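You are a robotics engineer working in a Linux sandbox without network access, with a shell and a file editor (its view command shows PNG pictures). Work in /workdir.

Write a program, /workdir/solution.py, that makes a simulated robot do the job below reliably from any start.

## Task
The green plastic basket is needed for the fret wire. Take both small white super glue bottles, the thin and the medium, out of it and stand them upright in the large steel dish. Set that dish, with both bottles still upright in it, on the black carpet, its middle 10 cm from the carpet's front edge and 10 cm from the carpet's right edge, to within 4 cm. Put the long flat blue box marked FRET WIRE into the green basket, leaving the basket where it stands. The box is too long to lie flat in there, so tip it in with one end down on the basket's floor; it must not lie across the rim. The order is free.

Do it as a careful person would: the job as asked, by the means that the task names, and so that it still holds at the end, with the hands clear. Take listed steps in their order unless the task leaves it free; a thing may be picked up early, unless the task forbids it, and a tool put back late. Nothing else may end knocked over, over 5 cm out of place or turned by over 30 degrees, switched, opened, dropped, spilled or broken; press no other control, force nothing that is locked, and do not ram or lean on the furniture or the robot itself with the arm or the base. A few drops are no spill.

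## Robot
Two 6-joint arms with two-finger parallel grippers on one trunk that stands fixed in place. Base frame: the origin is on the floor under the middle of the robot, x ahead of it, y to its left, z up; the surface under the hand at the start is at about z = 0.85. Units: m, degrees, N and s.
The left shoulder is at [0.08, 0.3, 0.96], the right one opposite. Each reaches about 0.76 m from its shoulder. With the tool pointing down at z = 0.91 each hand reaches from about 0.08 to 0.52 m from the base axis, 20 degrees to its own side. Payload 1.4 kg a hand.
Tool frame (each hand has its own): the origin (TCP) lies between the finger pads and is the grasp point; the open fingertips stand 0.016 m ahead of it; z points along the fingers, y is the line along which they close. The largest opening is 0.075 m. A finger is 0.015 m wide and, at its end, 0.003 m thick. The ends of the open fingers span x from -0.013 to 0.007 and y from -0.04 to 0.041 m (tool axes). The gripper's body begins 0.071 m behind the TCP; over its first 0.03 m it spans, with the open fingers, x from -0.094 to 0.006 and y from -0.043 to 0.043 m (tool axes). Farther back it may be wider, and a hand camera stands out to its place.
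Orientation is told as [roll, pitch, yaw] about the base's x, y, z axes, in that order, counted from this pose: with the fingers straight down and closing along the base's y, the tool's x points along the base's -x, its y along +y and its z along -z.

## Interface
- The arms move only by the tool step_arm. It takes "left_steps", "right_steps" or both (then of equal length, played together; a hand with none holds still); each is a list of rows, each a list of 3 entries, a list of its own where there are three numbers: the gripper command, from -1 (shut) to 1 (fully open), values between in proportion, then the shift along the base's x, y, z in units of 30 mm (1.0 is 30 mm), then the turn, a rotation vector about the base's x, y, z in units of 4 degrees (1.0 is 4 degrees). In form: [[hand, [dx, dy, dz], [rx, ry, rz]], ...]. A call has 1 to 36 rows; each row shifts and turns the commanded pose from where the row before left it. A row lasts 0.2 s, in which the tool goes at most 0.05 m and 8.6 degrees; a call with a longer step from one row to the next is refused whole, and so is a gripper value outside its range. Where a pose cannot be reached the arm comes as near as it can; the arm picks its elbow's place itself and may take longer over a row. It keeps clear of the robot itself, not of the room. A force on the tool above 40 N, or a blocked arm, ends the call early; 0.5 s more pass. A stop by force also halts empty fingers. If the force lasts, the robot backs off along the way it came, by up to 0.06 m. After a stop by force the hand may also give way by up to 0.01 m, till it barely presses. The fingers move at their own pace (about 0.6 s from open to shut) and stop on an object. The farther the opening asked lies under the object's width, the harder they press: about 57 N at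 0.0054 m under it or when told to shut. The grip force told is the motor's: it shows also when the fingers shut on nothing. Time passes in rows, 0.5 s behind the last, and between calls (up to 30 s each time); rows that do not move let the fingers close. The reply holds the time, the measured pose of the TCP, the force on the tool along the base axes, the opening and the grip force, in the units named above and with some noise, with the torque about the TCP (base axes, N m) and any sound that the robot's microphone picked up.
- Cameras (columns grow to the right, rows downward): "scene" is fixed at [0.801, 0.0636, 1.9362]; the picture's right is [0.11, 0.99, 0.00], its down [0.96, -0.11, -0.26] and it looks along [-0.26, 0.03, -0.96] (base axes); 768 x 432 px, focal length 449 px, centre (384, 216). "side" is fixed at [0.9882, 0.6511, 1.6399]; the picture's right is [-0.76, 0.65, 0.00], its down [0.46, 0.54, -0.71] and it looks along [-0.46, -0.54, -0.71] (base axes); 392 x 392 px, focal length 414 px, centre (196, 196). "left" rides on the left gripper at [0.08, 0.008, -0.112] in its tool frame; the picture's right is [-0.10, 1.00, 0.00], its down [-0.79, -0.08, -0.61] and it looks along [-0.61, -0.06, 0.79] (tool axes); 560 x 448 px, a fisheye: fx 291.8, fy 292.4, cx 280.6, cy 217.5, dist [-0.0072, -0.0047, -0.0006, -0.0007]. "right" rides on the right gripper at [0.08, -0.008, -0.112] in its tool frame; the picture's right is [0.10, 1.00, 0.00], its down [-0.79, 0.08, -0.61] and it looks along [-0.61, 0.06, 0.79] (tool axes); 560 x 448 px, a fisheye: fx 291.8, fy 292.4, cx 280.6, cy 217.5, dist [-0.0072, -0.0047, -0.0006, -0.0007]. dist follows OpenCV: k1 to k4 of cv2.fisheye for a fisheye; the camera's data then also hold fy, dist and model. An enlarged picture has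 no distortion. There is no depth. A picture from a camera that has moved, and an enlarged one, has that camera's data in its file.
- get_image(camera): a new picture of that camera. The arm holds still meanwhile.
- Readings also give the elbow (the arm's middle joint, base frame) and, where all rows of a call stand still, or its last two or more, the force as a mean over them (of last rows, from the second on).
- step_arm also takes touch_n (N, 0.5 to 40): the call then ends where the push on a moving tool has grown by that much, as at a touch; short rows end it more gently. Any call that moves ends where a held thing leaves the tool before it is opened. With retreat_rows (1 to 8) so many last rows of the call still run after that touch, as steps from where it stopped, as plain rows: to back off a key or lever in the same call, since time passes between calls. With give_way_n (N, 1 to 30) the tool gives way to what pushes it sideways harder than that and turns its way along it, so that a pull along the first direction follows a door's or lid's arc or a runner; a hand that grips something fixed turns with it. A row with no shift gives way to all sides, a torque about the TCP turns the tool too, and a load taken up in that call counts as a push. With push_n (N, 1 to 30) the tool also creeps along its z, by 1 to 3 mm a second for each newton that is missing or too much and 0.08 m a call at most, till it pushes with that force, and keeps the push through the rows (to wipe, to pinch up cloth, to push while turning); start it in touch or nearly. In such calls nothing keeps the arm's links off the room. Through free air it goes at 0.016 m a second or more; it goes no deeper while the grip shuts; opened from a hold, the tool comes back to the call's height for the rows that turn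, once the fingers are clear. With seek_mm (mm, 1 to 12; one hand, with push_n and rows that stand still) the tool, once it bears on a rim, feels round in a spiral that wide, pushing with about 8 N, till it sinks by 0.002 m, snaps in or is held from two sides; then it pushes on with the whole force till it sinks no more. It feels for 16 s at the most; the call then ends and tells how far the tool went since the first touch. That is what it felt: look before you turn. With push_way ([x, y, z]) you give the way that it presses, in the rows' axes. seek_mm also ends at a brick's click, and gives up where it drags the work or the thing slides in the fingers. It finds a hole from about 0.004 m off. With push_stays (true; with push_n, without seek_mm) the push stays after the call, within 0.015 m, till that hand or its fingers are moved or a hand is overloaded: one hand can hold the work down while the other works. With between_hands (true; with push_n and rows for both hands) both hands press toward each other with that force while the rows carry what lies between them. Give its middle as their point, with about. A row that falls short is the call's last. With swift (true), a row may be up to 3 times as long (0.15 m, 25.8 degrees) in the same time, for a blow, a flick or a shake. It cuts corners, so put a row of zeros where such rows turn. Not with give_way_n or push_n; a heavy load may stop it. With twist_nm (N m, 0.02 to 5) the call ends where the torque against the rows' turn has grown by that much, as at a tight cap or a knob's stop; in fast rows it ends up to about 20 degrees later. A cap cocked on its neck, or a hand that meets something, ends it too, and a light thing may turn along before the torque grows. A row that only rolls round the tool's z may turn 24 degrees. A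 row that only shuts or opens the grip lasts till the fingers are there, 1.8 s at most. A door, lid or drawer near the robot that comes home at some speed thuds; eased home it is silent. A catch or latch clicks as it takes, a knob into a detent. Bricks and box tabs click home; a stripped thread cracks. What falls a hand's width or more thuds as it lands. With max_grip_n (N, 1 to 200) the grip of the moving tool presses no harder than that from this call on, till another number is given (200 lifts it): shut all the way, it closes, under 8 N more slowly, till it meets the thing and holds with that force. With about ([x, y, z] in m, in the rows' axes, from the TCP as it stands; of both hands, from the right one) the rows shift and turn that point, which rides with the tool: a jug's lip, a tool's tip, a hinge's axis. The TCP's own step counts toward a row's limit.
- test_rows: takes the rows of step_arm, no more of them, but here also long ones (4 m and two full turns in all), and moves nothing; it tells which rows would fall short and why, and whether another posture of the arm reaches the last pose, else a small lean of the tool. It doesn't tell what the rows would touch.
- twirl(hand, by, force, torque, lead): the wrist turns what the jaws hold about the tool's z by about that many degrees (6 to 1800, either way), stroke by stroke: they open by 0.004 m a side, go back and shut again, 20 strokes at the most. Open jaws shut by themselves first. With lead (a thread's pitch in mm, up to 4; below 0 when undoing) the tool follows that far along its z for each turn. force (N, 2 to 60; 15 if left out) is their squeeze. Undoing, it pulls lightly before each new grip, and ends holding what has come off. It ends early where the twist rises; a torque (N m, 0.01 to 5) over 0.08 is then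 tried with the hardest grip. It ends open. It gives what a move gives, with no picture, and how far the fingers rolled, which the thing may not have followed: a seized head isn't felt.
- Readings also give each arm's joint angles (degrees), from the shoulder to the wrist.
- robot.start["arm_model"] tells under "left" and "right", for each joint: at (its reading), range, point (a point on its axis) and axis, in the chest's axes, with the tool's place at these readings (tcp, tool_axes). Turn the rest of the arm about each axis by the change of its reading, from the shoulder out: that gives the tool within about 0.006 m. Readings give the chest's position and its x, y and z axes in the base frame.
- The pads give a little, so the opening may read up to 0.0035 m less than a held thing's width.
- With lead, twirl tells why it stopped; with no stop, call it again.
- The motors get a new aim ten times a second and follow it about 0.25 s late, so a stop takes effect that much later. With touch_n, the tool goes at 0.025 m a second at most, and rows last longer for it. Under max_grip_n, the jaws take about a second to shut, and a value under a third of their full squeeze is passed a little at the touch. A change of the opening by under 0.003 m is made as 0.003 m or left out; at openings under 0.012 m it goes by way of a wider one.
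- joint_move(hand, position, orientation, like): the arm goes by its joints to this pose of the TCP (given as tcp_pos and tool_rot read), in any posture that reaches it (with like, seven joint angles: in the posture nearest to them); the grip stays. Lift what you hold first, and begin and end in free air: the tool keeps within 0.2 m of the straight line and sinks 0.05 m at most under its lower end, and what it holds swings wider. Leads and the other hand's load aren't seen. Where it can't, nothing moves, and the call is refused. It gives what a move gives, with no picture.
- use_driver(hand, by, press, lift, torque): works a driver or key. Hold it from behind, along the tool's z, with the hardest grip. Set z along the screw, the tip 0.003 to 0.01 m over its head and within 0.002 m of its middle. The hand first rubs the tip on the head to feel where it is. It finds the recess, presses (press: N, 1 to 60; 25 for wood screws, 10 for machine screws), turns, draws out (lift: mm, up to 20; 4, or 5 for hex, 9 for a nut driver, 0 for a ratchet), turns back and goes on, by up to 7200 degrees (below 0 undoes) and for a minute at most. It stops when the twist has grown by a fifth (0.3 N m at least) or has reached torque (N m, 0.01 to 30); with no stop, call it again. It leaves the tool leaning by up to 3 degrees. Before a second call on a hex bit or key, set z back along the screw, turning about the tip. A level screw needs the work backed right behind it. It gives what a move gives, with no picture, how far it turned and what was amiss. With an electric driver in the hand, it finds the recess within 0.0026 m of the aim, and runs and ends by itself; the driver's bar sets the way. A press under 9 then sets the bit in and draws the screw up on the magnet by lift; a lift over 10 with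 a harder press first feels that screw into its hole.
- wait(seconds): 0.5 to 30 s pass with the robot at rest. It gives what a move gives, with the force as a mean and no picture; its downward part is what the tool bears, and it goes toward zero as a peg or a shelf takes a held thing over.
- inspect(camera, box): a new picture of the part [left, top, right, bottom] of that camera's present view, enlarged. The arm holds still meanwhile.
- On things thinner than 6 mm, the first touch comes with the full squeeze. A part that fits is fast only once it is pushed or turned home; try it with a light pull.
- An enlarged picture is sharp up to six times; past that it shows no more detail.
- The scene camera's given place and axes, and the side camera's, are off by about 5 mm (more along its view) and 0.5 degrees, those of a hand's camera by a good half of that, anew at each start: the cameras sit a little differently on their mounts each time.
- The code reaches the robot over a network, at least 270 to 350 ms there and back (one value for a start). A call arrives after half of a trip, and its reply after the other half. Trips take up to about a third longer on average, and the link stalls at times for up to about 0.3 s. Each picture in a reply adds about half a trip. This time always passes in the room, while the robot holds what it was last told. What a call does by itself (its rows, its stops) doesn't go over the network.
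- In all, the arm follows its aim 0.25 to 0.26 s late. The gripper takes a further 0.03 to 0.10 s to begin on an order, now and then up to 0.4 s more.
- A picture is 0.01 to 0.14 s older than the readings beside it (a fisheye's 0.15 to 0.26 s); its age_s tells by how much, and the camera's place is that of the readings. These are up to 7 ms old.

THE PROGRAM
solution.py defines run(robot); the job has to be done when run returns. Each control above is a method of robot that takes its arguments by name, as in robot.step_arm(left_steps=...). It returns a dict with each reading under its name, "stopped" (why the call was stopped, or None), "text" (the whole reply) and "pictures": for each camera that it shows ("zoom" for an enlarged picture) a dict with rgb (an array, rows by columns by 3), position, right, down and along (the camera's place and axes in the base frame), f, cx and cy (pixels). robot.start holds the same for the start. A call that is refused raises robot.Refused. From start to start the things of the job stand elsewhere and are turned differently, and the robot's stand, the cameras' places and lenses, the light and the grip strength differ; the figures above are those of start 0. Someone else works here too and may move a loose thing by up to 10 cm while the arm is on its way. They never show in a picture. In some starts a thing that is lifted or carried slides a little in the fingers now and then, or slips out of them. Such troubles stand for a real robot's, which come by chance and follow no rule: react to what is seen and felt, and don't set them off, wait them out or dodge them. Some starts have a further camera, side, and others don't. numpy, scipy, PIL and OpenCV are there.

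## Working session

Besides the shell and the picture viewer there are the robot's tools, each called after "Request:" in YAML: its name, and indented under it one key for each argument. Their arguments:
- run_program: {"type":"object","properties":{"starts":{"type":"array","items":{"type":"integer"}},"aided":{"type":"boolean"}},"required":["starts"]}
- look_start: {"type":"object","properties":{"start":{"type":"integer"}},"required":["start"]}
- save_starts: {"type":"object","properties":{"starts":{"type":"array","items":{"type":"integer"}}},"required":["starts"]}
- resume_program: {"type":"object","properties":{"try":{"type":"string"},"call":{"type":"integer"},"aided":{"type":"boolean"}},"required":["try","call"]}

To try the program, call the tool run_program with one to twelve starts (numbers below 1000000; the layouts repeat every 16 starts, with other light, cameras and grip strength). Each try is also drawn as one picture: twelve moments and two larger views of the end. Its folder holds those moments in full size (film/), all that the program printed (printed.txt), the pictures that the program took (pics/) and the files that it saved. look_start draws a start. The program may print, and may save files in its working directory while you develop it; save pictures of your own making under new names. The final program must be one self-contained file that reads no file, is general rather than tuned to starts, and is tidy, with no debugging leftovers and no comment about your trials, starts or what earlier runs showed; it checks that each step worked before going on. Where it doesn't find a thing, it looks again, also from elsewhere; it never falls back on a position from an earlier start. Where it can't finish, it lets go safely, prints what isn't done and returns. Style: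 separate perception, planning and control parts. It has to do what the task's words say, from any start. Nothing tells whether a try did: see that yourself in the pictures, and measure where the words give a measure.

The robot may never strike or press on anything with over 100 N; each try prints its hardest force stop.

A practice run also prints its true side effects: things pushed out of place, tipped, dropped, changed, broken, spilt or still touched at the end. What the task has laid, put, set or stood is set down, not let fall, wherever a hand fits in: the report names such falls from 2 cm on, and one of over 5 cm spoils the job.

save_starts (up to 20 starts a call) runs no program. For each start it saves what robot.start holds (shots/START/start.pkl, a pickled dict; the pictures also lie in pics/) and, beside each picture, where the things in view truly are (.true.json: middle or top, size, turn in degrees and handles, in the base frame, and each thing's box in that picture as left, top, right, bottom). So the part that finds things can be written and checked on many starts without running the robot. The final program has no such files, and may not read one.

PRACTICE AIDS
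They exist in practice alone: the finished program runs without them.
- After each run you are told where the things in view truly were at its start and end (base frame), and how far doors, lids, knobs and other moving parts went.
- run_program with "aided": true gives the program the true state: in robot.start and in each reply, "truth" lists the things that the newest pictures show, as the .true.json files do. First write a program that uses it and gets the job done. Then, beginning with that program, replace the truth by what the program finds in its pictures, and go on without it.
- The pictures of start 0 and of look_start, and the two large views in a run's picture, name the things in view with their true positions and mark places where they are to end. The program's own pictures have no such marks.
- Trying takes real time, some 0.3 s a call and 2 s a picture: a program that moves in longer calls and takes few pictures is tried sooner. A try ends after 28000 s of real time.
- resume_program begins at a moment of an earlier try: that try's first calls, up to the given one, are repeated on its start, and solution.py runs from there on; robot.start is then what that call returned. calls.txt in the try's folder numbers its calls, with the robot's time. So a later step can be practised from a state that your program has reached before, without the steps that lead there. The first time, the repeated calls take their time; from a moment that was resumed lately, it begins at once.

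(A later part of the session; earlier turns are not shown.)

```bash
cd /workdir; ls; wc -l dev/parts/* dev/*.py; cat dev/parts/a_common.py
```

```text
dev
pics
runs
shots
solution.py
start0
tools_list.py
  255 dev/parts/a_common.py
  401 dev/parts/c_planning.py
  150 dev/parts/d_control.py
  115 dev/aided_task.py
   38 dev/ak.py
   42 dev/base.py
   39 dev/cam.py
   36 dev/kin.py
   21 dev/t1.py
   25 dev/t2.py
   13 dev/t3.py
   29 dev/t4.py
   23 dev/t5.py
   20 dev/t6.py
 1207 total
"""Move two glue bottles from a basket into a dish, set the dish on the carpet and
tip the fret wire box into the basket.

The file has five parts: geometry, perception, planning, control and the job itself.
Lengths are in metres and angles in radians unless a name says otherwise.
"""
from dataclasses import dataclass, replace

import cv2
import numpy as np
from scipy import ndimage
from scipy.spatial.transform import Rotation

# ======================================================================================
# Geometry: poses and the shapes of the things and of the hand
# ======================================================================================

BENCH_Z = 0.85
CARPET_THICKNESS = 0.006
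GOAL_FROM_EDGES = 0.10
UP = np.array([0.0, 0.0, 1.0])
TOOL_DOWN = np.diag([-1.0, 1.0, -1.0])
FULL_OPENING = 0.075
DEG = np.pi / 180
X, Y, Z = 0, 1, 2


def turn(axis, angle):
    """Rotation matrices about one of the coordinate axes."""
    angle = np.asarray(angle, float)
    i, j = (axis + 1) % 3, (axis + 2) % 3
    rot = np.zeros(angle.shape + (3, 3))
    rot[..., axis, axis] = 1
    rot[..., i, i] = rot[..., j, j] = np.cos(angle)
    rot[..., j, i] = np.sin(angle)
    rot[..., i, j] = -np.sin(angle)
    return rot


def spin(vector):
    """The rotation matrix of a rotation vector."""
    return Rotation.from_rotvec(vector).as_matrix()


def spin_of(rot):
    """The rotation vector of a rotation matrix."""
    return Rotation.from_matrix(rot).as_rotvec()


def vec(x, y, z=0.0):
    """Stack coordinates, which may be arrays, into points."""
    return np.stack(np.broadcast_arrays(x, y, z), -1).astype(float)


def length(vectors):
    return np.linalg.norm(vectors, axis=-1)


def wrapped(angle, period=2 * np.pi):
    return (angle + period / 2) % period - period / 2


class Pose:
    """A place and an orientation, or a whole array of them."""

    def __init__(self, pos=(0.0, 0.0, 0.0), rot=np.eye(3)):
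        pos, rot = np.asarray(pos, float), np.asarray(rot, float)
        shape = np.broadcast_shapes(pos.shape[:-1], rot.shape[:-2])
        self.pos = np.broadcast_to(pos, shape + (3,))
        self.rot = np.broadcast_to(rot, shape + (3, 3))

    def __getitem__(self, index):
        return Pose(self.pos[index], self.rot[index])

    def __matmul__(self, other):
        return Pose(self.pos + (self.rot @ other.pos[..., None])[..., 0], self.rot @ other.rot)

    def inverse(self):
        back = np.swapaxes(self.rot, -1, -2)
        return Pose(-(back @ self.pos[..., None])[..., 0], back)

    def place(self, points):
        """Points given in this frame, told in the outer frame."""
        return points @ np.swapaxes(self.rot, -1, -2) + self.pos[..., None, :]

    def shifted(self, by):
        return Pose(self.pos + by, self.rot)

    def backed(self, distance):
        """Drawn back along its own z axis."""
        return self.shifted(-distance * self.rot[..., Z])

    @property
    def yaw(self):
        return np.arctan2(self.rot[..., Y, X], self.rot[..., X, X])


def line(*stops):
    """Closely spaced poses along straight lines through the given poses."""
    pos, rot = [stops[0].pos[None]], [stops[0].rot[None]]
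    for a, b in zip(stops, stops[1:]):
        swing = spin_of(b.rot @ a.rot.T)
        count = int(max(length(b.pos - a.pos) / 0.008, length(swing) / (3 * DEG))) + 1
        share = np.linspace(0, 1, count + 1)[1:, None]
        pos.append(a.pos + share * (b.pos - a.pos))
        rot.append(spin(share * swing) @ a.rot)
    return Pose(np.concatenate(pos), np.concatenate(rot))


def both(a, b):
    """Signed distance to the overlap of two regions that meet at right angles."""
    return np.hypot(np.maximum(a, 0), np.maximum(b, 0)) + np.minimum(np.maximum(a, b), 0)


def ring(radius, z, count):
    angle = np.arange(count) * 2 * np.pi / count
    return vec(radius * np.cos(angle), radius * np.sin(angle), z)


def grid(*axes):
    """Every combination of the given values, as one flat array for each axis."""
    return [values.ravel() for values in np.meshgrid(*axes, indexing="ij")]


def balls(points, radius):
    """Rows of x, y, z and radius: the form in which moving shapes are tested."""
    return np.column_stack([points, np.broadcast_to(radius, len(points))])


@dataclass(eq=False)
class Thing:
    """A loose thing. Its frame lies in the middle of its underside, z up, x lengthwise."""

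    pose: Pose

    @property
    def xy(self):
        return self.pose.pos[:2]

    def distance(self, points):
        """Signed distance from points in the base frame to the thing's surface."""
        local = (points - self.pose.pos) @ self.pose.rot
        return self.local_distance(local[..., X], local[..., Y], local[..., Z])


class Basket(Thing):
    NAME = "basket"
    LENGTH, WIDTH, HEIGHT, WALL, FLOOR, CORNER = 0.13, 0.10, 0.07, 0.003, 0.004, 0.008

    def local_distance(self, x, y, z):
        outside = both(abs(x) - self.LENGTH / 2, abs(y) - self.WIDTH / 2)
        wall = both(abs(outside + self.WALL / 2) - self.WALL / 2, z - self.HEIGHT)
        return np.minimum(wall, both(outside, z - self.FLOOR))


class Dish(Thing):
    NAME = "dish"
    RIM_RADIUS, FOOT_RADIUS, HEIGHT, WALL, FLOOR = 0.074, 0.064, 0.042, 0.005, 0.014
    BALLS = np.vstack([balls(ring(RIM_RADIUS - 0.004, HEIGHT - 0.004, 28), 0.004),
                       balls(ring(FOOT_RADIUS - 0.004, 0.004, 20), 0.004)])

    @classmethod
    def wall_radius(cls, z):
        """Radius of the middle of the flared wall."""
        return cls.FOOT_RADIUS + (cls.RIM_RADIUS - cls.FOOT_RADIUS) * z / cls.HEIGHT - cls.WALL / 2

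    def local_distance(self, x, y, z):
        radius = np.hypot(x, y)
        across = abs(radius - self.wall_radius(np.minimum(z, self.HEIGHT))) - self.WALL / 2
        return np.minimum(both(across, z - self.HEIGHT), both(radius - self.FOOT_RADIUS, z - self.FLOOR))


class Bottle(Thing):
    NAME = "bottle"
    RADIUS, HEIGHT = 0.014, 0.112
    STAGES = ((0.014, 0.0, 0.059), (0.0095, 0.059, 0.075), (0.004, 0.075, 0.112))
    BALLS = np.vstack([balls(ring(0.011, 0.003, 8), 0.003),
                       balls(vec(0, 0, [0.014, 0.03, 0.046]), 0.014),
                       balls(vec(0, 0, [0.066, 0.083, 0.096, 0.108]), [0.0095, 0.005, 0.004, 0.004])])

    @property
    def upright(self):
        return self.pose.rot[Z, Z] > np.cos(20 * DEG)

    def local_distance(self, x, y, z):
        radius = np.hypot(x, y)
        return np.min([both(radius - r, np.maximum(low - z, z - high)) for r, low, high in self.STAGES], 0)


class Box(Thing):
    NAME = "box"
    LENGTH, WIDTH, HEIGHT = 0.16, 0.05, 0.014
    BALLS = balls(vec(*grid(np.linspace(-0.077, 0.077, 12), [-0.022, 0, 0.022], [0.003, 0.011])), 0.003)

    def local_distance(self, x, y, z):
        outside = both(abs(x) - self.LENGTH / 2, abs(y) - self.WIDTH / 2)
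        return both(outside, abs(z - self.HEIGHT / 2) - self.HEIGHT / 2)


@dataclass
class Carpet:
    """The carpet's front right corner; x runs back along its right edge, y along its front."""

    pose: Pose

    @property
    def goal(self):
        return self.pose.place(vec([GOAL_FROM_EDGES], GOAL_FROM_EDGES))[0]

    def depth(self, points):
        """How far points lie inside the carpet's edges; negative beside it."""
        local = (points - self.pose.pos) @ self.pose.rot
        return -both(-local[..., X], -local[..., Y])

    def ground(self, points):
        """Height of the bench or the carpet under points."""
        return BENCH_Z + CARPET_THICKNESS * (self.depth(points) > 0)


class Hand:
    """The gripper's shape in the tool frame."""

    TIP = 0.016
    FINGER_LENGTH = 0.105
    FRONT_EDGE = 0.007

    @staticmethod
    def back_edge(from_tip):
        return -0.003 - 0.63 * from_tip - 6.0 * np.maximum(from_tip - 0.06, 0) ** 2 * 2

    @staticmethod
    def thickness(from_tip):
        return 0.003 + 0.18 * from_tip

    @classmethod
    def fingers(cls, opening):
        rows = []
        for from_tip in (0.0015, 0.008, 0.016, 0.026, 0.037, 0.05, 0.065, 0.082, 0.098):
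            radius = cls.thickness(from_tip) / 2
            back, front = cls.back_edge(from_tip) + radius, cls.FRONT_EDGE - radius
            x = np.linspace(back, front, int((front - back) / 0.016) + 2)
            for side in (-1, 1):
                rows.append(balls(vec(x, side * (opening / 2 + radius), cls.TIP - from_tip), radius))
        return np.vstack(rows)

    @classmethod
    def shape(cls, opening):
        palm = vec(*grid(np.linspace(-0.082, -0.006, 5), np.linspace(-0.033, 0.033, 5), [-0.083]))
        motor = vec(-0.044, 0, [-0.115, -0.145, -0.175])
        stalk = vec(np.linspace(0.0, 0.07, 6), 0, np.linspace(-0.135, -0.126, 6))
        camera = vec([0.088], 0, -0.122)
        return np.vstack([cls.fingers(opening), balls(palm, 0.013), balls(motor, 0.034),
                          balls(stalk, 0.011), balls(camera, 0.021)])
```

```bash
cd /workdir; cat dev/parts/c_planning.py
```

```text
# ======================================================================================
# Planning: kinematics, clearance, grasps and paths
# ======================================================================================

BOTTLE_OPENING, DISH_OPENING, BOX_OPENING, BOX_RELEASE_OPENING = 0.048, 0.036, 0.075, 0.06
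DISH_FLARE = 15 * DEG
DISH_CARRY_HEIGHT = 0.022
STANDOFF = 0.085


class Kinematics:
    """Closed-form kinematics of one arm, measured off the robot's arm model.

    The six angles are heading, shoulder, elbow bend, wrist pitch, wrist yaw and roll.
    """

    LEAST_BEND = 12 * DEG

    def __init__(self, model, chest):
        moving = [i for i, (low, high) in enumerate(model["range"]) if high > low]
        at, ranges = np.radians(model["at"])[moving], np.radians(model["range"])[moving]
        point, axis = np.array(model["point"])[moving] + chest, np.array(model["axis"])[moving]
        tool = Pose(np.array(model["tcp"]) + chest, np.array(model["tool_axes"]).T)
        wrist = point[5] + axis[5] * ((point[4] - point[5]) @ axis[5])
        self.base = np.array([point[0, X], point[0, Y], point[1, Z]])
        self.offset, self.upper = length(point[1] - self.base), length(point[2] - point[1])
        self.fore, self.neck = length(point[3] - point[2]), length(wrist - point[3])
        self.wrist = tool.rot.T @ (wrist - tool.pos)
        back = -tool.rot[:, Z]
        sense = np.sign([axis[0, Z], 1, 1, 1, axis[4] @ np.cross(axis[3], back), axis[5] @ back])
        self.limits = np.sort(self.joints(tool)[:, None] + sense[:, None] * (ranges - at[:, None]))
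        self.limits[2, 0] = self.LEAST_BEND

    def joints(self, tool):
        """Joint angles for tool poses; a pose out of reach gets a negative elbow bend."""
        wrist = tool.pos + tool.rot @ self.wrist - self.base
        heading = np.arctan2(wrist[..., Y], wrist[..., X])
        rot = turn(Z, -heading) @ tool.rot @ TOOL_DOWN
        pitch = np.arctan2(rot[..., X, Z], rot[..., Z, Z])
        yaw = np.arcsin(np.clip(-rot[..., Y, Z], -1, 1))
        roll = np.arctan2(rot[..., Y, X], rot[..., Y, Y])
        out = length(wrist[..., :2]) - self.offset + self.neck * np.sin(pitch)
        up = wrist[..., Z] + self.neck * np.cos(pitch)
        cosine = (out**2 + up**2 - self.upper**2 - self.fore**2) / (2 * self.upper * self.fore)
        bend = np.arccos(np.clip(cosine, -1, 1)) - np.maximum(cosine - 1, 0)
        shoulder = np.arctan2(out, up) - np.arctan2(self.fore * np.sin(bend), self.upper + self.fore * np.cos(bend))
        return np.stack([heading, shoulder, bend, np.pi + pitch - shoulder - bend, yaw, roll], -1)

    def tool(self, joints):
        heading, shoulder, bend, nod, yaw, roll = np.moveaxis(joints, -1, 0)
        pitch = shoulder + bend + nod - np.pi
        out = self.upper * np.sin(shoulder) + self.fore * np.sin(shoulder + bend) - self.neck * np.sin(pitch)
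        up = self.upper * np.cos(shoulder) + self.fore * np.cos(shoulder + bend) - self.neck * np.cos(pitch)
        rot = turn(Z, heading) @ turn(Y, pitch) @ turn(X, yaw) @ turn(Z, roll) @ TOOL_DOWN
        wrist = vec((out + self.offset) * np.cos(heading), (out + self.offset) * np.sin(heading), up)
        return Pose(self.base + wrist - rot @ self.wrist, rot)

    def spare(self, joints):
        """The angle by which the tightest joint stays inside its range."""
        return np.minimum(joints - self.limits[:, 0], self.limits[:, 1] - joints).min(-1)

    def reach(self, *tools):
        """The least spare angle over several poses, or several arrays of poses."""
        return np.min(np.broadcast_arrays(*[self.spare(self.joints(tool)) for tool in tools]), 0)

    @property
    def parked(self):
        """Joint angles that swing the arm aside, out of the scene camera's way."""
        return np.radians([np.sign(self.base[Y]) * 80, 5, 85, 65, 0, 0])


@dataclass
class Room:
    """What a moving hand has to keep clear of."""

    carpet: Carpet
    things: list

    def without(self, *things):
        return Room(self.carpet, [thing for thing in self.things if thing not in things])

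    def clearance(self, poses, shape, ground=True):
        """Least gap between a shape of balls at each pose and the things and the ground."""
        points = poses.place(shape[:, :3])
        gap = points[..., Z] - self.carpet.ground(points) if ground else np.full(points.shape[:-1], 1.0)
        for thing in self.things:
            near = (abs(points - thing.pose.pos) < 0.16).all(-1)
            gap[near] = np.minimum(gap[near], thing.distance(points[near]))
        return (gap - shape[:, 3]).min(-1)


def in_hand(thing, grip):
    """The balls of a held thing in the tool frame; grip is the tool's pose on the thing."""
    return balls(grip.inverse().place(thing.BALLS[:, :3]), thing.BALLS[:, 3])


def merit(gap, spare, good_gap=0.012):
    """Rates poses from 0 (ample room and joint range) downward."""
    return np.minimum(gap / good_gap - 1, 0) * 2 + np.minimum(spare / (14 * DEG) - 1, 0)


def rate(kin, room, shape, *tools, ground=True):
    """Merit of arrays of tool poses that belong together; minus infinity if one is impossible."""
    spare = kin.reach(*tools)
    rating = np.full(spare.shape, -np.inf)
    able = spare > 3 * DEG
    if able.any():
        gap = np.min([room.clearance(tool[able], shape, ground) for tool in tools], 0)
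        rating[able] = np.where(gap > 0, merit(gap, spare[able]), -np.inf)
    return rating


def joint_line(*stops):
    """Closely spaced joint angles along straight lines through the given ones."""
    parts = [stops[0][None]]
    for a, b in zip(stops, stops[1:]):
        parts.append(np.linspace(a, b, int(abs(b - a).max() / (1.5 * DEG)) + 2)[1:])
    return np.concatenate(parts)


def free_path(kin, room, shape, start, end):
    """The lowest joint path from start to end that stays clear of everything, or None."""
    def lifted(joints, height):
        tool = kin.tool(joints)
        straight = kin.joints(line(tool, tool.shifted(height * UP)))
        straight = straight[:max(1, np.argmax(np.append(kin.spare(straight), -1) < 2 * DEG))]
        missing = tool.pos[Z] + height - kin.tool(straight[-1]).pos[Z]
        swung = straight[-1] - [0, missing / length(tool.pos - kin.base), 0, 0, 0, 0]
        return np.concatenate([straight, joint_line(straight[-1], swung)[1:]])

    ends = kin.tool(np.array([start, end]))
    end_gaps = room.clearance(ends, shape)
    heights = (0, 0.02, 0.04, 0.07, 0.11, 0.16)
    for first, last in sorted(zip(*grid(heights, heights)), key=sum):
        rise, fall = lifted(start, first), lifted(end, last)[::-1]
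        path = np.concatenate([rise, joint_line(rise[-1], fall[0])[1:-1], fall])
        tools = kin.tool(path)
        from_ends = length(tools.pos[:, None] - ends.pos)
        needed = np.minimum(0.025, (end_gaps - 0.004 + 0.2 * from_ends).min(-1))
        if (room.clearance(tools, shape) > needed).all():
            return path
    return None


@dataclass
class Transfer:
    """One arm takes a thing at start by a grip (the tool's pose on it) and sets it at goal."""

    side: str
    grip: Pose
    start: Pose
    goal: Pose
    merit: float
    route: Pose = None


# ---- bottles -------------------------------------------------------------------------

def bottle_grip(heading, pitch):
    return Pose(0.04 * UP, turn(Z, heading) @ turn(Y, -pitch) @ TOOL_DOWN)


def bottle_lift(room, bottle):
    """How far the bottle has to rise to clear the walls round it."""
    walls = [thing.pose.pos[Z] + thing.HEIGHT for thing in room.things
             if isinstance(thing, (Basket, Dish)) and length(thing.xy - bottle.xy) < 0.1]
    return max(walls + [bottle.pose.pos[Z] + 0.02]) + 0.018 - bottle.pose.pos[Z]


def bottle_hover(tool):
    """Where the held bottle waits, above the dish's rim, before it is set down."""
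    return tool.backed(0.02).shifted(0.04 * UP)


def bottle_goals(kin, room, dish, grip, keep_free):
    """Rate places and headings for standing the bottle in the dish; returns the best."""
    around, heading = grid(np.arange(0, 360, 20) * DEG, np.arange(0, 360, 15) * DEG)
    spots = dish.pose.pos + vec(0.029 * np.cos(around), 0.029 * np.sin(around), Dish.FLOOR)
    goals = Pose(spots, turn(Z, heading))
    tools = goals @ grip
    rating = rate(kin, room, Hand.shape(BOTTLE_OPENING), tools, bottle_hover(tools), tools.backed(STANDOFF))
    gap = room.without(dish).clearance(goals, Bottle.BALLS, ground=False)
    rating += np.where(gap > 0.006, np.minimum(gap / 0.026 - 1, 0) * 2, -np.inf)
    if keep_free is not None:
        gap = (length(goals.place(Bottle.BALLS[:, :3])[:, :, None] - keep_free[:, :3])
               - Bottle.BALLS[:, 3, None] - keep_free[:, 3]).min((1, 2))
        rating += np.minimum(gap / 0.022 - 1, 0) * 2
    best = rating.argmax()
    return goals[best], rating[best]


def plan_bottle(arms, room, bottle, dish, keep_free):
    """The best way to stand a bottle in the dish, leaving the balls keep_free untouched."""
    others = room.without(bottle)
    shape = Hand.shape(BOTTLE_OPENING)
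    plans = []
    for side, kin in arms.items():
        for pitch in np.arange(20, 61, 5) * DEG:
            grips = bottle_grip(np.arange(0, 360, 5) * DEG, pitch)
            tools = bottle.pose @ grips
            rating = rate(kin, others, shape, tools, tools.backed(STANDOFF / 2), tools.backed(STANDOFF),
                          tools.shifted(bottle_lift(room, bottle) * UP))
            if np.isfinite(rating.max()):
                grip = grips[rating.argmax()]
                goal, goal_rating = bottle_goals(kin, others, dish, grip, keep_free)
                total = rating.max() + goal_rating - abs(pitch - 28 * DEG)
                plans.append(Transfer(side, grip, bottle.pose, goal, total))
    return best_of(plans)


def best_of(plans):
    return max((plan for plan in plans if plan and np.isfinite(plan.merit)), key=lambda plan: plan.merit, default=None)


# ---- the dish ------------------------------------------------------------------------

DISH_TILTS = np.arange(0, 56, 5) * DEG
DISH_YAWS = np.arange(0, 360, 10) * DEG


def dish_grip(tilt, sense):
    """A pinch on the wall at the dish's +x side, tilted along the wall by tilt."""
    rot = turn(Y, DISH_FLARE) @ turn(Z, -sense * np.pi / 2) @ turn(Y, -tilt) @ TOOL_DOWN
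    tip = rot @ np.array([Hand.FRONT_EDGE, 0, Hand.TIP])
    z = Dish.FLOOR + 0.005 - tip[Z]
    return Pose([Dish.wall_radius(z), 0, z], rot)


def dish_hover(tool):
    """Where the open fingers wait, above the rim, before and after holding the dish."""
    return tool.backed(0.035).shifted(0.03 * UP)


def dish_stations(kin, room, grip, places):
    """Merit of gripping the dish at each place (rows), from each direction (columns)."""
    tools = Pose(places[:, None], turn(Z, DISH_YAWS)) @ grip
    return rate(kin, room, Hand.shape(DISH_OPENING), tools, dish_hover(tools), tools.shifted(0.03 * UP))


def dish_route(kin, room, grip, start, end):
    """Poses along which the dish goes low from start to end, round what is in the way.

    Returns the route and its risk, which grows with its height and length, or None.
    """
    shape = np.vstack([Hand.shape(Dish.WALL), in_hand(Dish, grip)])
    lowest = max(start.pos[Z], end.pos[Z]) + DISH_CARRY_HEIGHT
    a, b = vec(*start.pos[:2], lowest), vec(*end.pos[:2], lowest)
    share = np.linspace(0, 1, 31)[:, None]
    across, along = grid(np.arange(-0.36, 0.37, 0.04), [-0.3, 0, 0.3])
    bows = across[:, None] * np.cross(UP, b - a) / max(length(b - a), 1e-3) + along[:, None] * (b - a)
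    places = a + share * (b - a) + 2 * share * (1 - share) * bows[:, None]
    routes = Pose(places, turn(Z, start.yaw + share[:, 0] * wrapped(end.yaw - start.yaw)))
    routes = routes[kin.reach(routes @ grip).min(-1) > 2 * DEG]
    if not len(routes.pos):
        return None
    tools = routes @ grip
    end_gaps = room.clearance(tools[0, [0, -1]], shape)
    needed = np.minimum(0.016, (end_gaps - 0.002 + 0.15 * length(routes.pos[..., None, :] - [a, b])).min(-1))
    rises = np.zeros(needed.shape)
    blocked = np.ones(needed.shape, bool)
    for rise in (0.0, 0.007, 0.015, 0.025, 0.04, 0.06, 0.085, 0.12):
        rises[blocked] = rise
        blocked[blocked] = room.clearance(tools[blocked].shifted(rise * UP), shape) < needed[blocked]
    apart = length(routes.pos[:, :, None] - routes.pos[:, None])
    rises = np.maximum((rises[:, None] - 0.5 * np.maximum(apart - 0.02, 0)).max(-1), 0)
    routes = routes.shifted(rises[..., None] * UP)
    risk = 25 * rises.max(-1) + 1.5 * length(np.diff(routes.pos, axis=1)).sum(-1)
    risk[blocked.any(-1) | (kin.reach(routes @ grip).min(-1) < 2 * DEG)] = np.inf
    return (routes[risk.argmin()], risk.min()) if np.isfinite(risk.min()) else None


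def dish_options(arms):
    """Every arm with every grip on the dish, and how much that grip is liked."""
    for side, kin in arms.items():
        for tilt, sense in zip(*grid(DISH_TILTS, (-1, 1))):
            yield side, kin, dish_grip(tilt, sense), -1.5 * abs(tilt - 15 * DEG)


def plan_dish(arms, room, dish, load, places, bonus, caution, tries=8):
    """The best way to carry the dish with its load to one of the places, each with its bonus."""
    around, away = room.without(dish), room.without(dish, *load)
    swing = abs(wrapped(DISH_YAWS[:, None] - DISH_YAWS))
    plans = []
    for side, kin, grip, liking in dish_options(arms):
        at_end = dish_stations(kin, away, grip, places) + bonus[:, None]
        if np.isfinite(at_end).any():
            at_start = dish_stations(kin, around, grip, dish.pose.pos[None])[0]
            total = at_start[:, None, None] + at_end - 0.3 * swing[:, None] + liking
            first, place, last = np.unravel_index(total.argmax(), total.shape)
            start = Pose(dish.pose.pos, turn(Z, DISH_YAWS[first]))
            plans.append(Transfer(side, grip, start, Pose(places[place], turn(Z, DISH_YAWS[last])), total.max()))
    best = None
    for plan in sorted(plans, key=lambda plan: -plan.merit)[:tries]:
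        if np.isfinite(plan.merit) and (best is None or plan.merit > best.merit):
            found = dish_route(arms[plan.side], away, plan.grip, plan.start, plan.goal)
            if found:
                best = best_of([best, replace(plan, route=found[0], merit=plan.merit - caution * found[1])])
    return best


def goal_places(arms, carpet):
    """The goal, and places a little short of it that are easier to reach, with a penalty each."""
    short = np.arange(0.005, 0.026, 0.005)
    places, penalties = [carpet.goal[None]], [[0.0]]
    for kin in arms.values():
        inward = vec(*(kin.base - carpet.goal)[:2])
        places.append(carpet.goal + short[:, None] * inward / length(inward))
        penalties.append(-(short / 0.016) ** 2)
    return np.vstack(places), np.concatenate(penalties)


def plan_dish_to_goal(arms, room, dish, load, tries=8):
    return plan_dish(arms, room, dish, load, *goal_places(arms, room.carpet), caution=1.0, tries=tries)


def loading_merit(arms, places):
    """How comfortably some arm can stand bottles in a dish at each place."""
    away = np.min([length(places[..., :2] - kin.base[:2]) for kin in arms.values()], 0)
    return np.where(away < 0.69, -np.maximum(away - 0.55, 0) / 0.08, -np.inf)


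def plan_dish_staging(arms, room, dish, bottles, bare):
    """Carry the dish to one of the bare places from which it can be filled and taken to the goal.

    The merit counts the filling and the way on to the goal, too.
    """
    load = [bottle for bottle in bottles if stands_in(bottle, dish)]
    later = room.without(dish, *bottles)
    gap = room.without(dish, *load).clearance(Pose(bare), Dish.BALLS, ground=False)
    comfort = loading_merit(arms, bare) + np.minimum(gap / 0.03 - 1, 0) * 2
    usable = np.isfinite(comfort) & (gap > 0.012)
    places, comfort = bare[usable], comfort[usable]
    goals, shortfall = goal_places(arms, room.carpet)
    onward, hither = np.full((2, len(places)), -np.inf)
    for _, kin, grip, liking in dish_options(arms):
        at_goal = (dish_stations(kin, later, grip, goals).max(-1) + shortfall).max()
        at_start = dish_stations(kin, room.without(dish), grip, dish.pose.pos[None]).max()
        if np.isfinite(max(at_goal, at_start)):
            between = dish_stations(kin, later, grip, places).max(-1) + liking
            onward, hither = np.maximum(onward, between + at_goal), np.maximum(hither, between + at_start)
    promise = comfort + onward + hither - 1.5 * length(places - room.carpet.goal)
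    plans = []
    while np.isfinite(promise).any() and len(plans) < 10:
        index = promise.argmax()
        promise[length(places - places[index]) < 0.045] = -np.inf
        final = plan_dish_to_goal(arms, later, Dish(Pose(places[index])), [], tries=4)
        bonus = np.array([comfort[index] + final.merit]) if final else None
        plans.append(final and plan_dish(arms, room, dish, load, places[[index]], bonus, 1.0 if load else 0.4))
    return best_of(plans)


def stands_in(bottle, dish):
    return bottle.upright and length(bottle.xy - dish.xy) < Dish.FOOT_RADIUS


# ---- the box -------------------------------------------------------------------------

BOX_LIFT = 0.04
BOX_HOVER = 0.088


def box_grip(along, facing, lean):
    """A pinch across the box, whose -x end is the one that will go down."""
    rot = turn(Z, facing) @ turn(Y, -lean) @ TOOL_DOWN
    tips = np.array([[Hand.FRONT_EDGE, 0, Hand.TIP], [Hand.back_edge(0.0), 0, Hand.TIP]])
    return Pose([along, 0, 0.002 - (tips @ rot.T)[:, Z].min()], rot)


def box_rest(basket, quarter):
    """The box with one end on the basket's floor and its underside just over the facing rim."""
    inner = (Basket.WIDTH if quarter % 2 else Basket.LENGTH) - 2 * Basket.WALL
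    run = inner - 0.021
    slope = np.arctan2(Basket.HEIGHT - Basket.FLOOR, run) + 3 * DEG
    foot = Pose([inner / 2 - run, 0, Basket.FLOOR], turn(Y, -slope))
    return basket.pose @ Pose(rot=turn(Z, quarter * np.pi / 2)) @ foot @ Pose([Box.LENGTH / 2, 0, 0])


def plan_box(arms, room, box, basket):
    """The best way to take the flat box and tip it into the basket."""
    others = room.without(box)
    along, facing, lean = grid([0.0, 0.015, 0.03], [0, np.pi], np.arange(-20, 46, 5) * DEG)
    grips = [box_grip(*values) for values in zip(along, facing, lean)]
    grips = Pose([grip.pos for grip in grips], [grip.rot for grip in grips])
    liking = -1.2 * abs(lean - 5 * DEG) - 8 * abs(along - 0.015)
    plans = []
    for side, kin in arms.items():
        for flip in (0, np.pi):
            start = box.pose @ Pose(rot=turn(Z, flip))
            tools = start @ grips
            at_start = rate(kin, others, Hand.shape(BOX_OPENING), tools, tools.backed(STANDOFF * 0.8),
                            tools.shifted(BOX_LIFT * UP), ground=False)
            for quarter in range(4):
                goal = box_rest(basket, quarter)
                tools = goal @ grips
                at_goal = rate(kin, others, Hand.shape(BOX_RELEASE_OPENING), tools,
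                               tools.backed(STANDOFF * 0.8), tools.shifted(BOX_HOVER * UP))
                total = at_start + at_goal + liking - 0.5 * (quarter % 2)
                plans.append(Transfer(side, grips[total.argmax()], start, goal, total.max()))
    return best_of(plans)
```

```bash
cd /workdir; cat dev/parts/d_control.py; cat dev/aided_task.py
```

```text
# ======================================================================================
# Control: moving the soft arms, gripping and setting down
# ======================================================================================

class Setback(Exception):
    """A step did not go as planned; the job looks again and plans anew."""


@dataclass
class HandError:
    """How the true hand differs from its reading: shifted, and turned about the TCP."""

    shift: np.ndarray
    twist: np.ndarray

    @classmethod
    def none(cls):
        return cls(np.zeros(3), np.zeros(3))

    def true(self, reading):
        return Pose(reading.pos + self.shift, spin(self.twist) @ reading.rot)

    def reading(self, true, share=1.0):
        return Pose(true.pos - self.shift, spin(-share * self.twist) @ true.rot)


class Arm:
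    """One arm. Its joints trail their aim by a band of friction, so the aim is led by as much."""

    FRICTION_BAND = np.radians([0.22, 0.7, 0.35, 0.25, 0.33, 0.25])
    ROW_SECONDS, ROW_SHIFT, ROW_TURN, MOST_ROWS = 0.2, 0.03, 4 * DEG, 36
    TURN_SPEED = 24 * DEG

    def __init__(self, robot, side):
        self.robot, self.side = robot, side
        self.kin = Kinematics(robot.start["arm_model"][side], np.array(robot.start["chest position"]))
        self.error = HandError.none()
        self.read(robot.start)
        self.opening = self.width
        self.aim = self.joints
        self.lead = np.zeros(6)

    def read(self, reply):
        turned = Rotation.from_euler("xyz", reply[f"{self.side}_tool_rot"], degrees=True)
        self.reading = Pose(reply[f"{self.side}_tcp_pos"], turned.as_matrix() @ TOOL_DOWN)
        self.joints = self.kin.joints(self.reading)
        self.width = reply[f"{self.side}_grip_width"]

    @property
    def tool(self):
        """The best estimate of the tool's true pose."""
        return self.error.true(self.reading)

    def joints_for(self, tools):
        """Joint angles for true tool poses; the hand's twist is made up for as far as the joints allow."""
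        for share in (1.0, 0.7, 0.4, 0.0):
            joints = self.kin.joints(self.error.reading(tools, share))
            if (self.kin.spare(joints) > 0.8 * DEG).all():
                return joints
        if (self.kin.spare(joints) > -2 * DEG).all():
            return np.clip(joints, *(self.kin.limits + [0.8 * DEG, -0.8 * DEG]).T)
        raise Setback(f"the {self.side} arm cannot reach the pose")

    def send(self, steps, **options):
        command = float(np.clip(2 * self.opening / FULL_OPENING - 1, -1, 1))
        rows = [[command, (shift / self.ROW_SHIFT).tolist(), (swing / self.ROW_TURN).tolist()]
                for shift, swing in steps]
        reply = self.robot.step_arm(**{f"{self.side}_steps": rows}, **options)
        self.read(reply)
        if reply["stopped"]:
            self.aim = self.joints + self.lead
            raise Setback(f"the {self.side} arm {reply['stopped']}")

    def follow(self, path, speed=0.11, pressing=False):
        """Run along a path of joint angles, starting and ending gently.

        While pressing on something, the arm's falling short is not taken for an error of aim.
        """
        tools = self.kin.tool(path)
        swings = length(spin_of(tools.rot[1:] @ np.swapaxes(tools.rot[:-1], 1, 2)))
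        seconds = np.maximum(length(np.diff(tools.pos, axis=0)) / speed, swings / self.TURN_SPEED)
        seconds = np.concatenate([[0], np.cumsum(seconds + 1e-6)])
        share = np.linspace(0, 1, int(seconds[-1] / self.ROW_SECONDS) + 3)
        moments = seconds[-1] * (share - 0.4 * np.sin(2 * np.pi * share) / (2 * np.pi))
        wanted = np.column_stack([np.interp(moments, seconds, angles) for angles in path.T])
        aims, leads = [self.aim], [self.lead]
        for before, after in zip(wanted, wanted[1:]):
            leads.append(np.clip(leads[-1] + 4 * (after - before), -self.FRICTION_BAND, self.FRICTION_BAND))
            aim = after + leads[-1]
            aims.append(np.clip(aim, *self.kin.limits.T))
        tools = self.kin.tool(np.array(aims))
        steps = list(zip(np.diff(tools.pos, axis=0), spin_of(tools.rot[1:] @ np.swapaxes(tools.rot[:-1], 1, 2))))
        for first in range(0, len(steps), self.MOST_ROWS):
            last = min(first + self.MOST_ROWS, len(steps))
            self.aim, self.lead = aims[last], leads[last]
            self.send(steps[first:last])
        if not pressing:
            self.aim = self.aim + 0.5 * (self.joints + self.lead - self.aim)

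    def trace(self, tools, speed=0.11):
        """Run through an array of true tool poses."""
        self.follow(np.vstack([self.joints, self.joints_for(tools)[1:]]), speed)

    def glide(self, *stops, speed=0.11):
        """Go in straight lines through true tool poses."""
        self.trace(line(self.tool, *stops), speed)

    def settle(self, target, speed=0.06, within=0.0025):
        """Glide to a pose, and correct what the friction leaves over."""
        self.glide(target, speed=speed)
        for _ in range(3):
            if length(self.tool.pos - target.pos) < within:
                break
            self.glide(target, speed=speed)

    def travel(self, room, end, load=None, speed=0.12):
        """Go through free air to the joint angles end; load gives the balls of what is held."""
        shape = Hand.shape(max(self.width, self.opening))
        if load is not None:
            shape = np.vstack([shape, load])
        path = free_path(self.kin, room, shape, self.joints, end)
        if path is None:
            raise Setback(f"the {self.side} arm finds no clear way")
        self.follow(path, speed)

    def open(self, opening):
        self.opening = opening
        self.send([(np.zeros(3), np.zeros(3))])

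    def shut(self, force):
        self.opening = 0.0
        self.send([(np.zeros(3), np.zeros(3))] * 2, max_grip_n=force)

    def lower_onto(self, target, deepest=0.03):
        """Lower the tool to target and on, until something bears it; returns whether it did."""
        self.settle(target.shifted(0.008 * UP), speed=0.04)
        wanted = self.joints
        for depth in np.arange(0.002, deepest, 0.004):
            below = target.shifted(-depth * UP)
            path = joint_line(wanted, self.joints_for(below))
            self.follow(path, speed=0.02, pressing=True)
            wanted = path[-1]
            held_up = self.tool.pos[Z] - below.pos[Z]
            print('   lower', round(depth, 3), 'held up', round(held_up, 4))
            if held_up > 0.007:
                self.follow(joint_line(wanted, self.joints + 0.3 * (wanted - self.joints)), 0.02, pressing=True)
                return True
        return False


import pickle
LOG=[]
def keep(tag,reply,name,**k):
    LOG.append(dict(tag=tag,pic=reply['pictures'][name],truth=reply.get('truth'),**k))
def from_truth(truth):
    out={'bottles':[]}
    for t in truth:
        n=t['name']
        if n=='black bench carpet': out['carpet']=Carpet(Pose(np.array(t['top'])+[-0.16,-0.22,0]))
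        if 'centre' not in t: continue
        pose=Pose([*t['centre'][:2],t['foot_top_z'][0]],turn(Z,t['yaw']*DEG))
        if 'super glue' in n: out['bottles'].append(Bottle(pose))
        elif n=='steel parts dish': out['dish']=Dish(pose)
        elif n=='used battery box': out['basket']=Basket(pose)
        elif n=='fret wire box': out['box']=Box(pose@Pose(rot=turn(Z,np.pi/2)))
    return out
class Job:
    def __init__(s,robot):
        s.robot=robot; s.arms={h:Arm(robot,h) for h in('left','right')}; s.kins={h:a.kin for h,a in s.arms.items()}
        s.take(robot.start['truth'])
    def take(s,truth):
        s.__dict__.update(from_truth(truth)); s.room=Room(s.carpet,[s.basket,s.dish,s.box,*s.bottles])
    def show(s,tag,names=('glue bottle','steel','battery','fret')):
        r=s.robot.get_image(camera='scene'); keep('scene '+tag,r,'scene')
        print(tag,' | '.join(f"{t['name'][:6]} {t['centre']} y{t['yaw']} t{t['tilt']} {t['foot_top_z'][0]}" for t in r['truth'] if 'centre' in t and any(n in t['name'] for n in names)))
        return r
    def zoom(s,tag,r,thing):
        p=r['pictures']['scene']; d=thing.pose.pos+[0,0,0.03]-p['position']; z=d@p['along']
        c=np.array([p['cx']+p['f']*(d@p['right'])/z,p['cy']+p['f']*(d@p['down'])/z]); h=0.11*p['f']/z
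        keep('zoom '+tag+' '+thing.NAME,s.robot.inspect(camera='scene',box=[int(max(c[0]-h,0)),int(max(c[1]-h,0)),int(min(c[0]+h,768)),int(min(c[1]+h,432))]),'zoom')
    def park(s):
        for a in s.arms.values():
            if abs(a.joints-a.kin.parked).max()>0.1: a.travel(s.room,a.kin.parked)
    def survey(s,tag):
        s.park(); r=s.show('survey '+tag); s.take(r['truth'])
        for t in (s.basket,s.dish,s.box): s.zoom(tag,r,t)
    def look(s,arm,tag,thing=None):
        r=s.robot.get_image(camera=arm.side); keep('hand '+tag,r,arm.side,reading=(arm.reading.pos,arm.reading.rot),width=arm.width,side=arm.side)
        r=s.robot.get_image(camera='scene'); LOG[-1]['truth']=r['truth']; LOG[-1]['scene']=r['pictures']['scene']
        if thing is not None:
            T=from_truth(r['truth']); c=[T[k] for k in('dish','basket','box') if k in T]+T['bottles']
            if min(length(x.xy-thing.xy) for x in c if type(x)==type(thing))>0.012: raise Setback('moved')
    def tell(s,plan):
        a=plan.start@plan.grip; b=plan.goal@plan.grip; k=s.kins[plan.side]
        print('PLAN',plan.side,'merit %.2f'%plan.merit,'tilt',np.degrees(np.arccos(-a.rot[2,2])).round(),np.degrees(k.joints(a)).round(),'->',plan.goal.pos.round(3),np.degrees(k.joints(b)).round(),'' if plan.route is None else 'top %.3f'%plan.route.pos[:,2].max())
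    def move_bottle(s,bottle,keep_free):
        plan=plan_bottle(s.kins,s.room,bottle,s.dish,keep_free); s.tell(plan); arm=s.arms[plan.side]
        tool=plan.start@plan.grip
        arm.open(BOTTLE_OPENING); arm.travel(s.room,arm.joints_for(tool.backed(STANDOFF))); s.look(arm,'bottle pre',bottle)
        arm.settle(tool.backed(STANDOFF/2)); s.look(arm,'bottle pre2',bottle)
        arm.settle(tool,0.04); arm.shut(15); print('width',arm.width,'err',(arm.tool.pos-tool.pos).round(4))
        arm.glide(arm.tool.shifted(bottle_lift(s.room,bottle)*UP),speed=0.07); s.look(arm,'bottle lifted')
        goal=plan.goal@plan.grip
        arm.travel(s.room.without(bottle),arm.joints_for(bottle_hover(goal)),in_hand(Bottle,plan.grip),speed=0.1); s.look(arm,'bottle hover',s.dish)
        print(arm.lower_onto(goal)); s.show('down',['glue bottle'])
        arm.open(BOTTLE_OPENING); arm.glide(arm.tool.backed(STANDOFF),speed=0.06)
        s.room.things.append(Bottle(plan.goal)); s.room=s.room.without(bottle)
    def move_dish(s,plan):
        s.tell(plan); arm=s.arms[plan.side]; tool=plan.start@plan.grip
        arm.open(DISH_OPENING); arm.travel(s.room,arm.joints_for(dish_hover(tool).backed(0.03))); s.look(arm,'dish pre',s.dish)
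        arm.settle(dish_hover(tool)); s.look(arm,'dish pre2',s.dish)
        arm.settle(tool,0.04); s.look(arm,'dish at'); arm.shut(40); print('width',arm.width,'err',(arm.tool.pos-tool.pos).round(4),np.degrees(spin_of(arm.tool.rot@tool.rot.T)).round(1)); s.show('shut',['steel','glue'])
        tools=plan.route@plan.grip
        arm.settle(tools[0],0.025); s.look(arm,'dish lifted'); s.show('lifted',['steel','glue']); print('   yaw',np.degrees(plan.start.yaw).round(),'err',(arm.tool.pos-tools[0].pos).round(4),np.degrees(spin_of(arm.tool.rot@tools[0].rot.T)).round(1))
        arm.trace(tools,0.05); s.look(arm,'dish there'); r=s.show('there',['steel','glue']); s.zoom('held',r,Dish(plan.goal)); print('   yaw',np.degrees(plan.goal.yaw).round(),'err',(arm.tool.pos-tools[-1].pos).round(4),np.degrees(spin_of(arm.tool.rot@tools[-1].rot.T)).round(1))
        goal=plan.goal@plan.grip
        print(arm.lower_onto(goal)); s.show('down',['steel'])
        arm.open(0.015); arm.open(DISH_OPENING); arm.glide(dish_hover(arm.tool),speed=0.04)
        load=[b for b in s.bottles if stands_in(b,s.dish)]; mv=plan.goal@plan.start.inverse()
        s.room=Room(s.carpet,s.room.without(s.dish,*load).things+[Dish(plan.goal)]+[Bottle(mv@b.pose) for b in load])
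    def move_box(s):
        plan=plan_box(s.kins,s.room,s.box,s.basket); s.tell(plan); arm=s.arms[plan.side]; tool=plan.start@plan.grip
        arm.open(BOX_OPENING); arm.travel(s.room,arm.joints_for(tool.backed(STANDOFF*0.8))); s.look(arm,'box pre',s.box)
        print(arm.lower_onto(tool)); arm.shut(25); print('width',arm.width)
        arm.glide(arm.tool.shifted(BOX_LIFT*UP),speed=0.06); s.look(arm,'box lifted'); s.show('lifted',['fret'])
        goal=plan.goal@plan.grip
        arm.travel(s.room.without(s.box),arm.joints_for(goal.shifted(BOX_HOVER*UP)),in_hand(Box,plan.grip),speed=0.1); s.look(arm,'box hover',s.basket)
        print(arm.lower_onto(goal)); s.show('down',['fret','battery']); s.look(arm,'box down')
        arm.open(BOX_RELEASE_OPENING); arm.glide(arm.tool.backed(STANDOFF*0.8),speed=0.06)
        s.room=Room(s.carpet,s.room.without(s.box).things+[Box(plan.goal)]); s.boxed=True
    def bare(s):
        p=vec(*grid(np.arange(0.3,0.75,0.025),np.arange(-0.45,0.45,0.025))); c=s.carpet.pose.pos
        p[:,2]=s.carpet.ground(p)
        return p[(abs(s.carpet.depth(p))>0.072)&(p[:,0]>c[0]-0.26+0.08)&(p[:,1]>c[1]-0.52+0.08)]
    def step(s):
        load=[b for b in s.bottles if stands_in(b,s.dish)]; todo=[b for b in s.bottles if b not in load]
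        if todo or length(s.dish.xy-s.carpet.goal[:2])>0.03:
            final=plan_dish_to_goal(s.kins,s.room.without(*todo),s.dish,load)
            direct=-np.inf if final is None else final.merit+loading_merit(s.kins,s.dish.pose.pos)
            if final is None or (direct<-1.5 and not load and not getattr(s,'staged',0)):
                st=plan_dish_staging(s.kins,s.room,s.dish,s.bottles,s.bare())
                if st is not None and st.merit-0.3>direct: s.move_dish(st); s.staged=1; return True
            if todo:
                t=final.start@final.grip; sh=Hand.shape(DISH_OPENING)
                kf=np.vstack([balls(x.place(sh[:,:3]),sh[:,3]) for x in (t,dish_hover(t))])
                s.move_bottle(min(todo,key=lambda b:length(b.xy-s.dish.xy)),kf)
            else: s.move_dish(final)
            return True
        if not getattr(s,'boxed',0): s.move_box(); return True
        return False
def run(robot):
    job=Job(robot)
    try:
        for a in job.arms.values(): a.glide(a.tool.shifted(0.06*UP))
        for i in range(9):
            job.survey(str(i))
            try:
                if not job.step(): break
            except Setback as e:
                print('SETBACK',e); job.show('setback')
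                for a in job.arms.values():
                    if abs(a.joints-a.kin.parked).max()>0.1:
                        job.look(a,'setback'); a.open(max(0.05,a.opening)); a.glide(a.tool.backed(0.03))
        print('dish off goal',length(job.dish.xy-job.carpet.goal[:2]))
    finally: pickle.dump(LOG,open('log.pkl','wb'))
```

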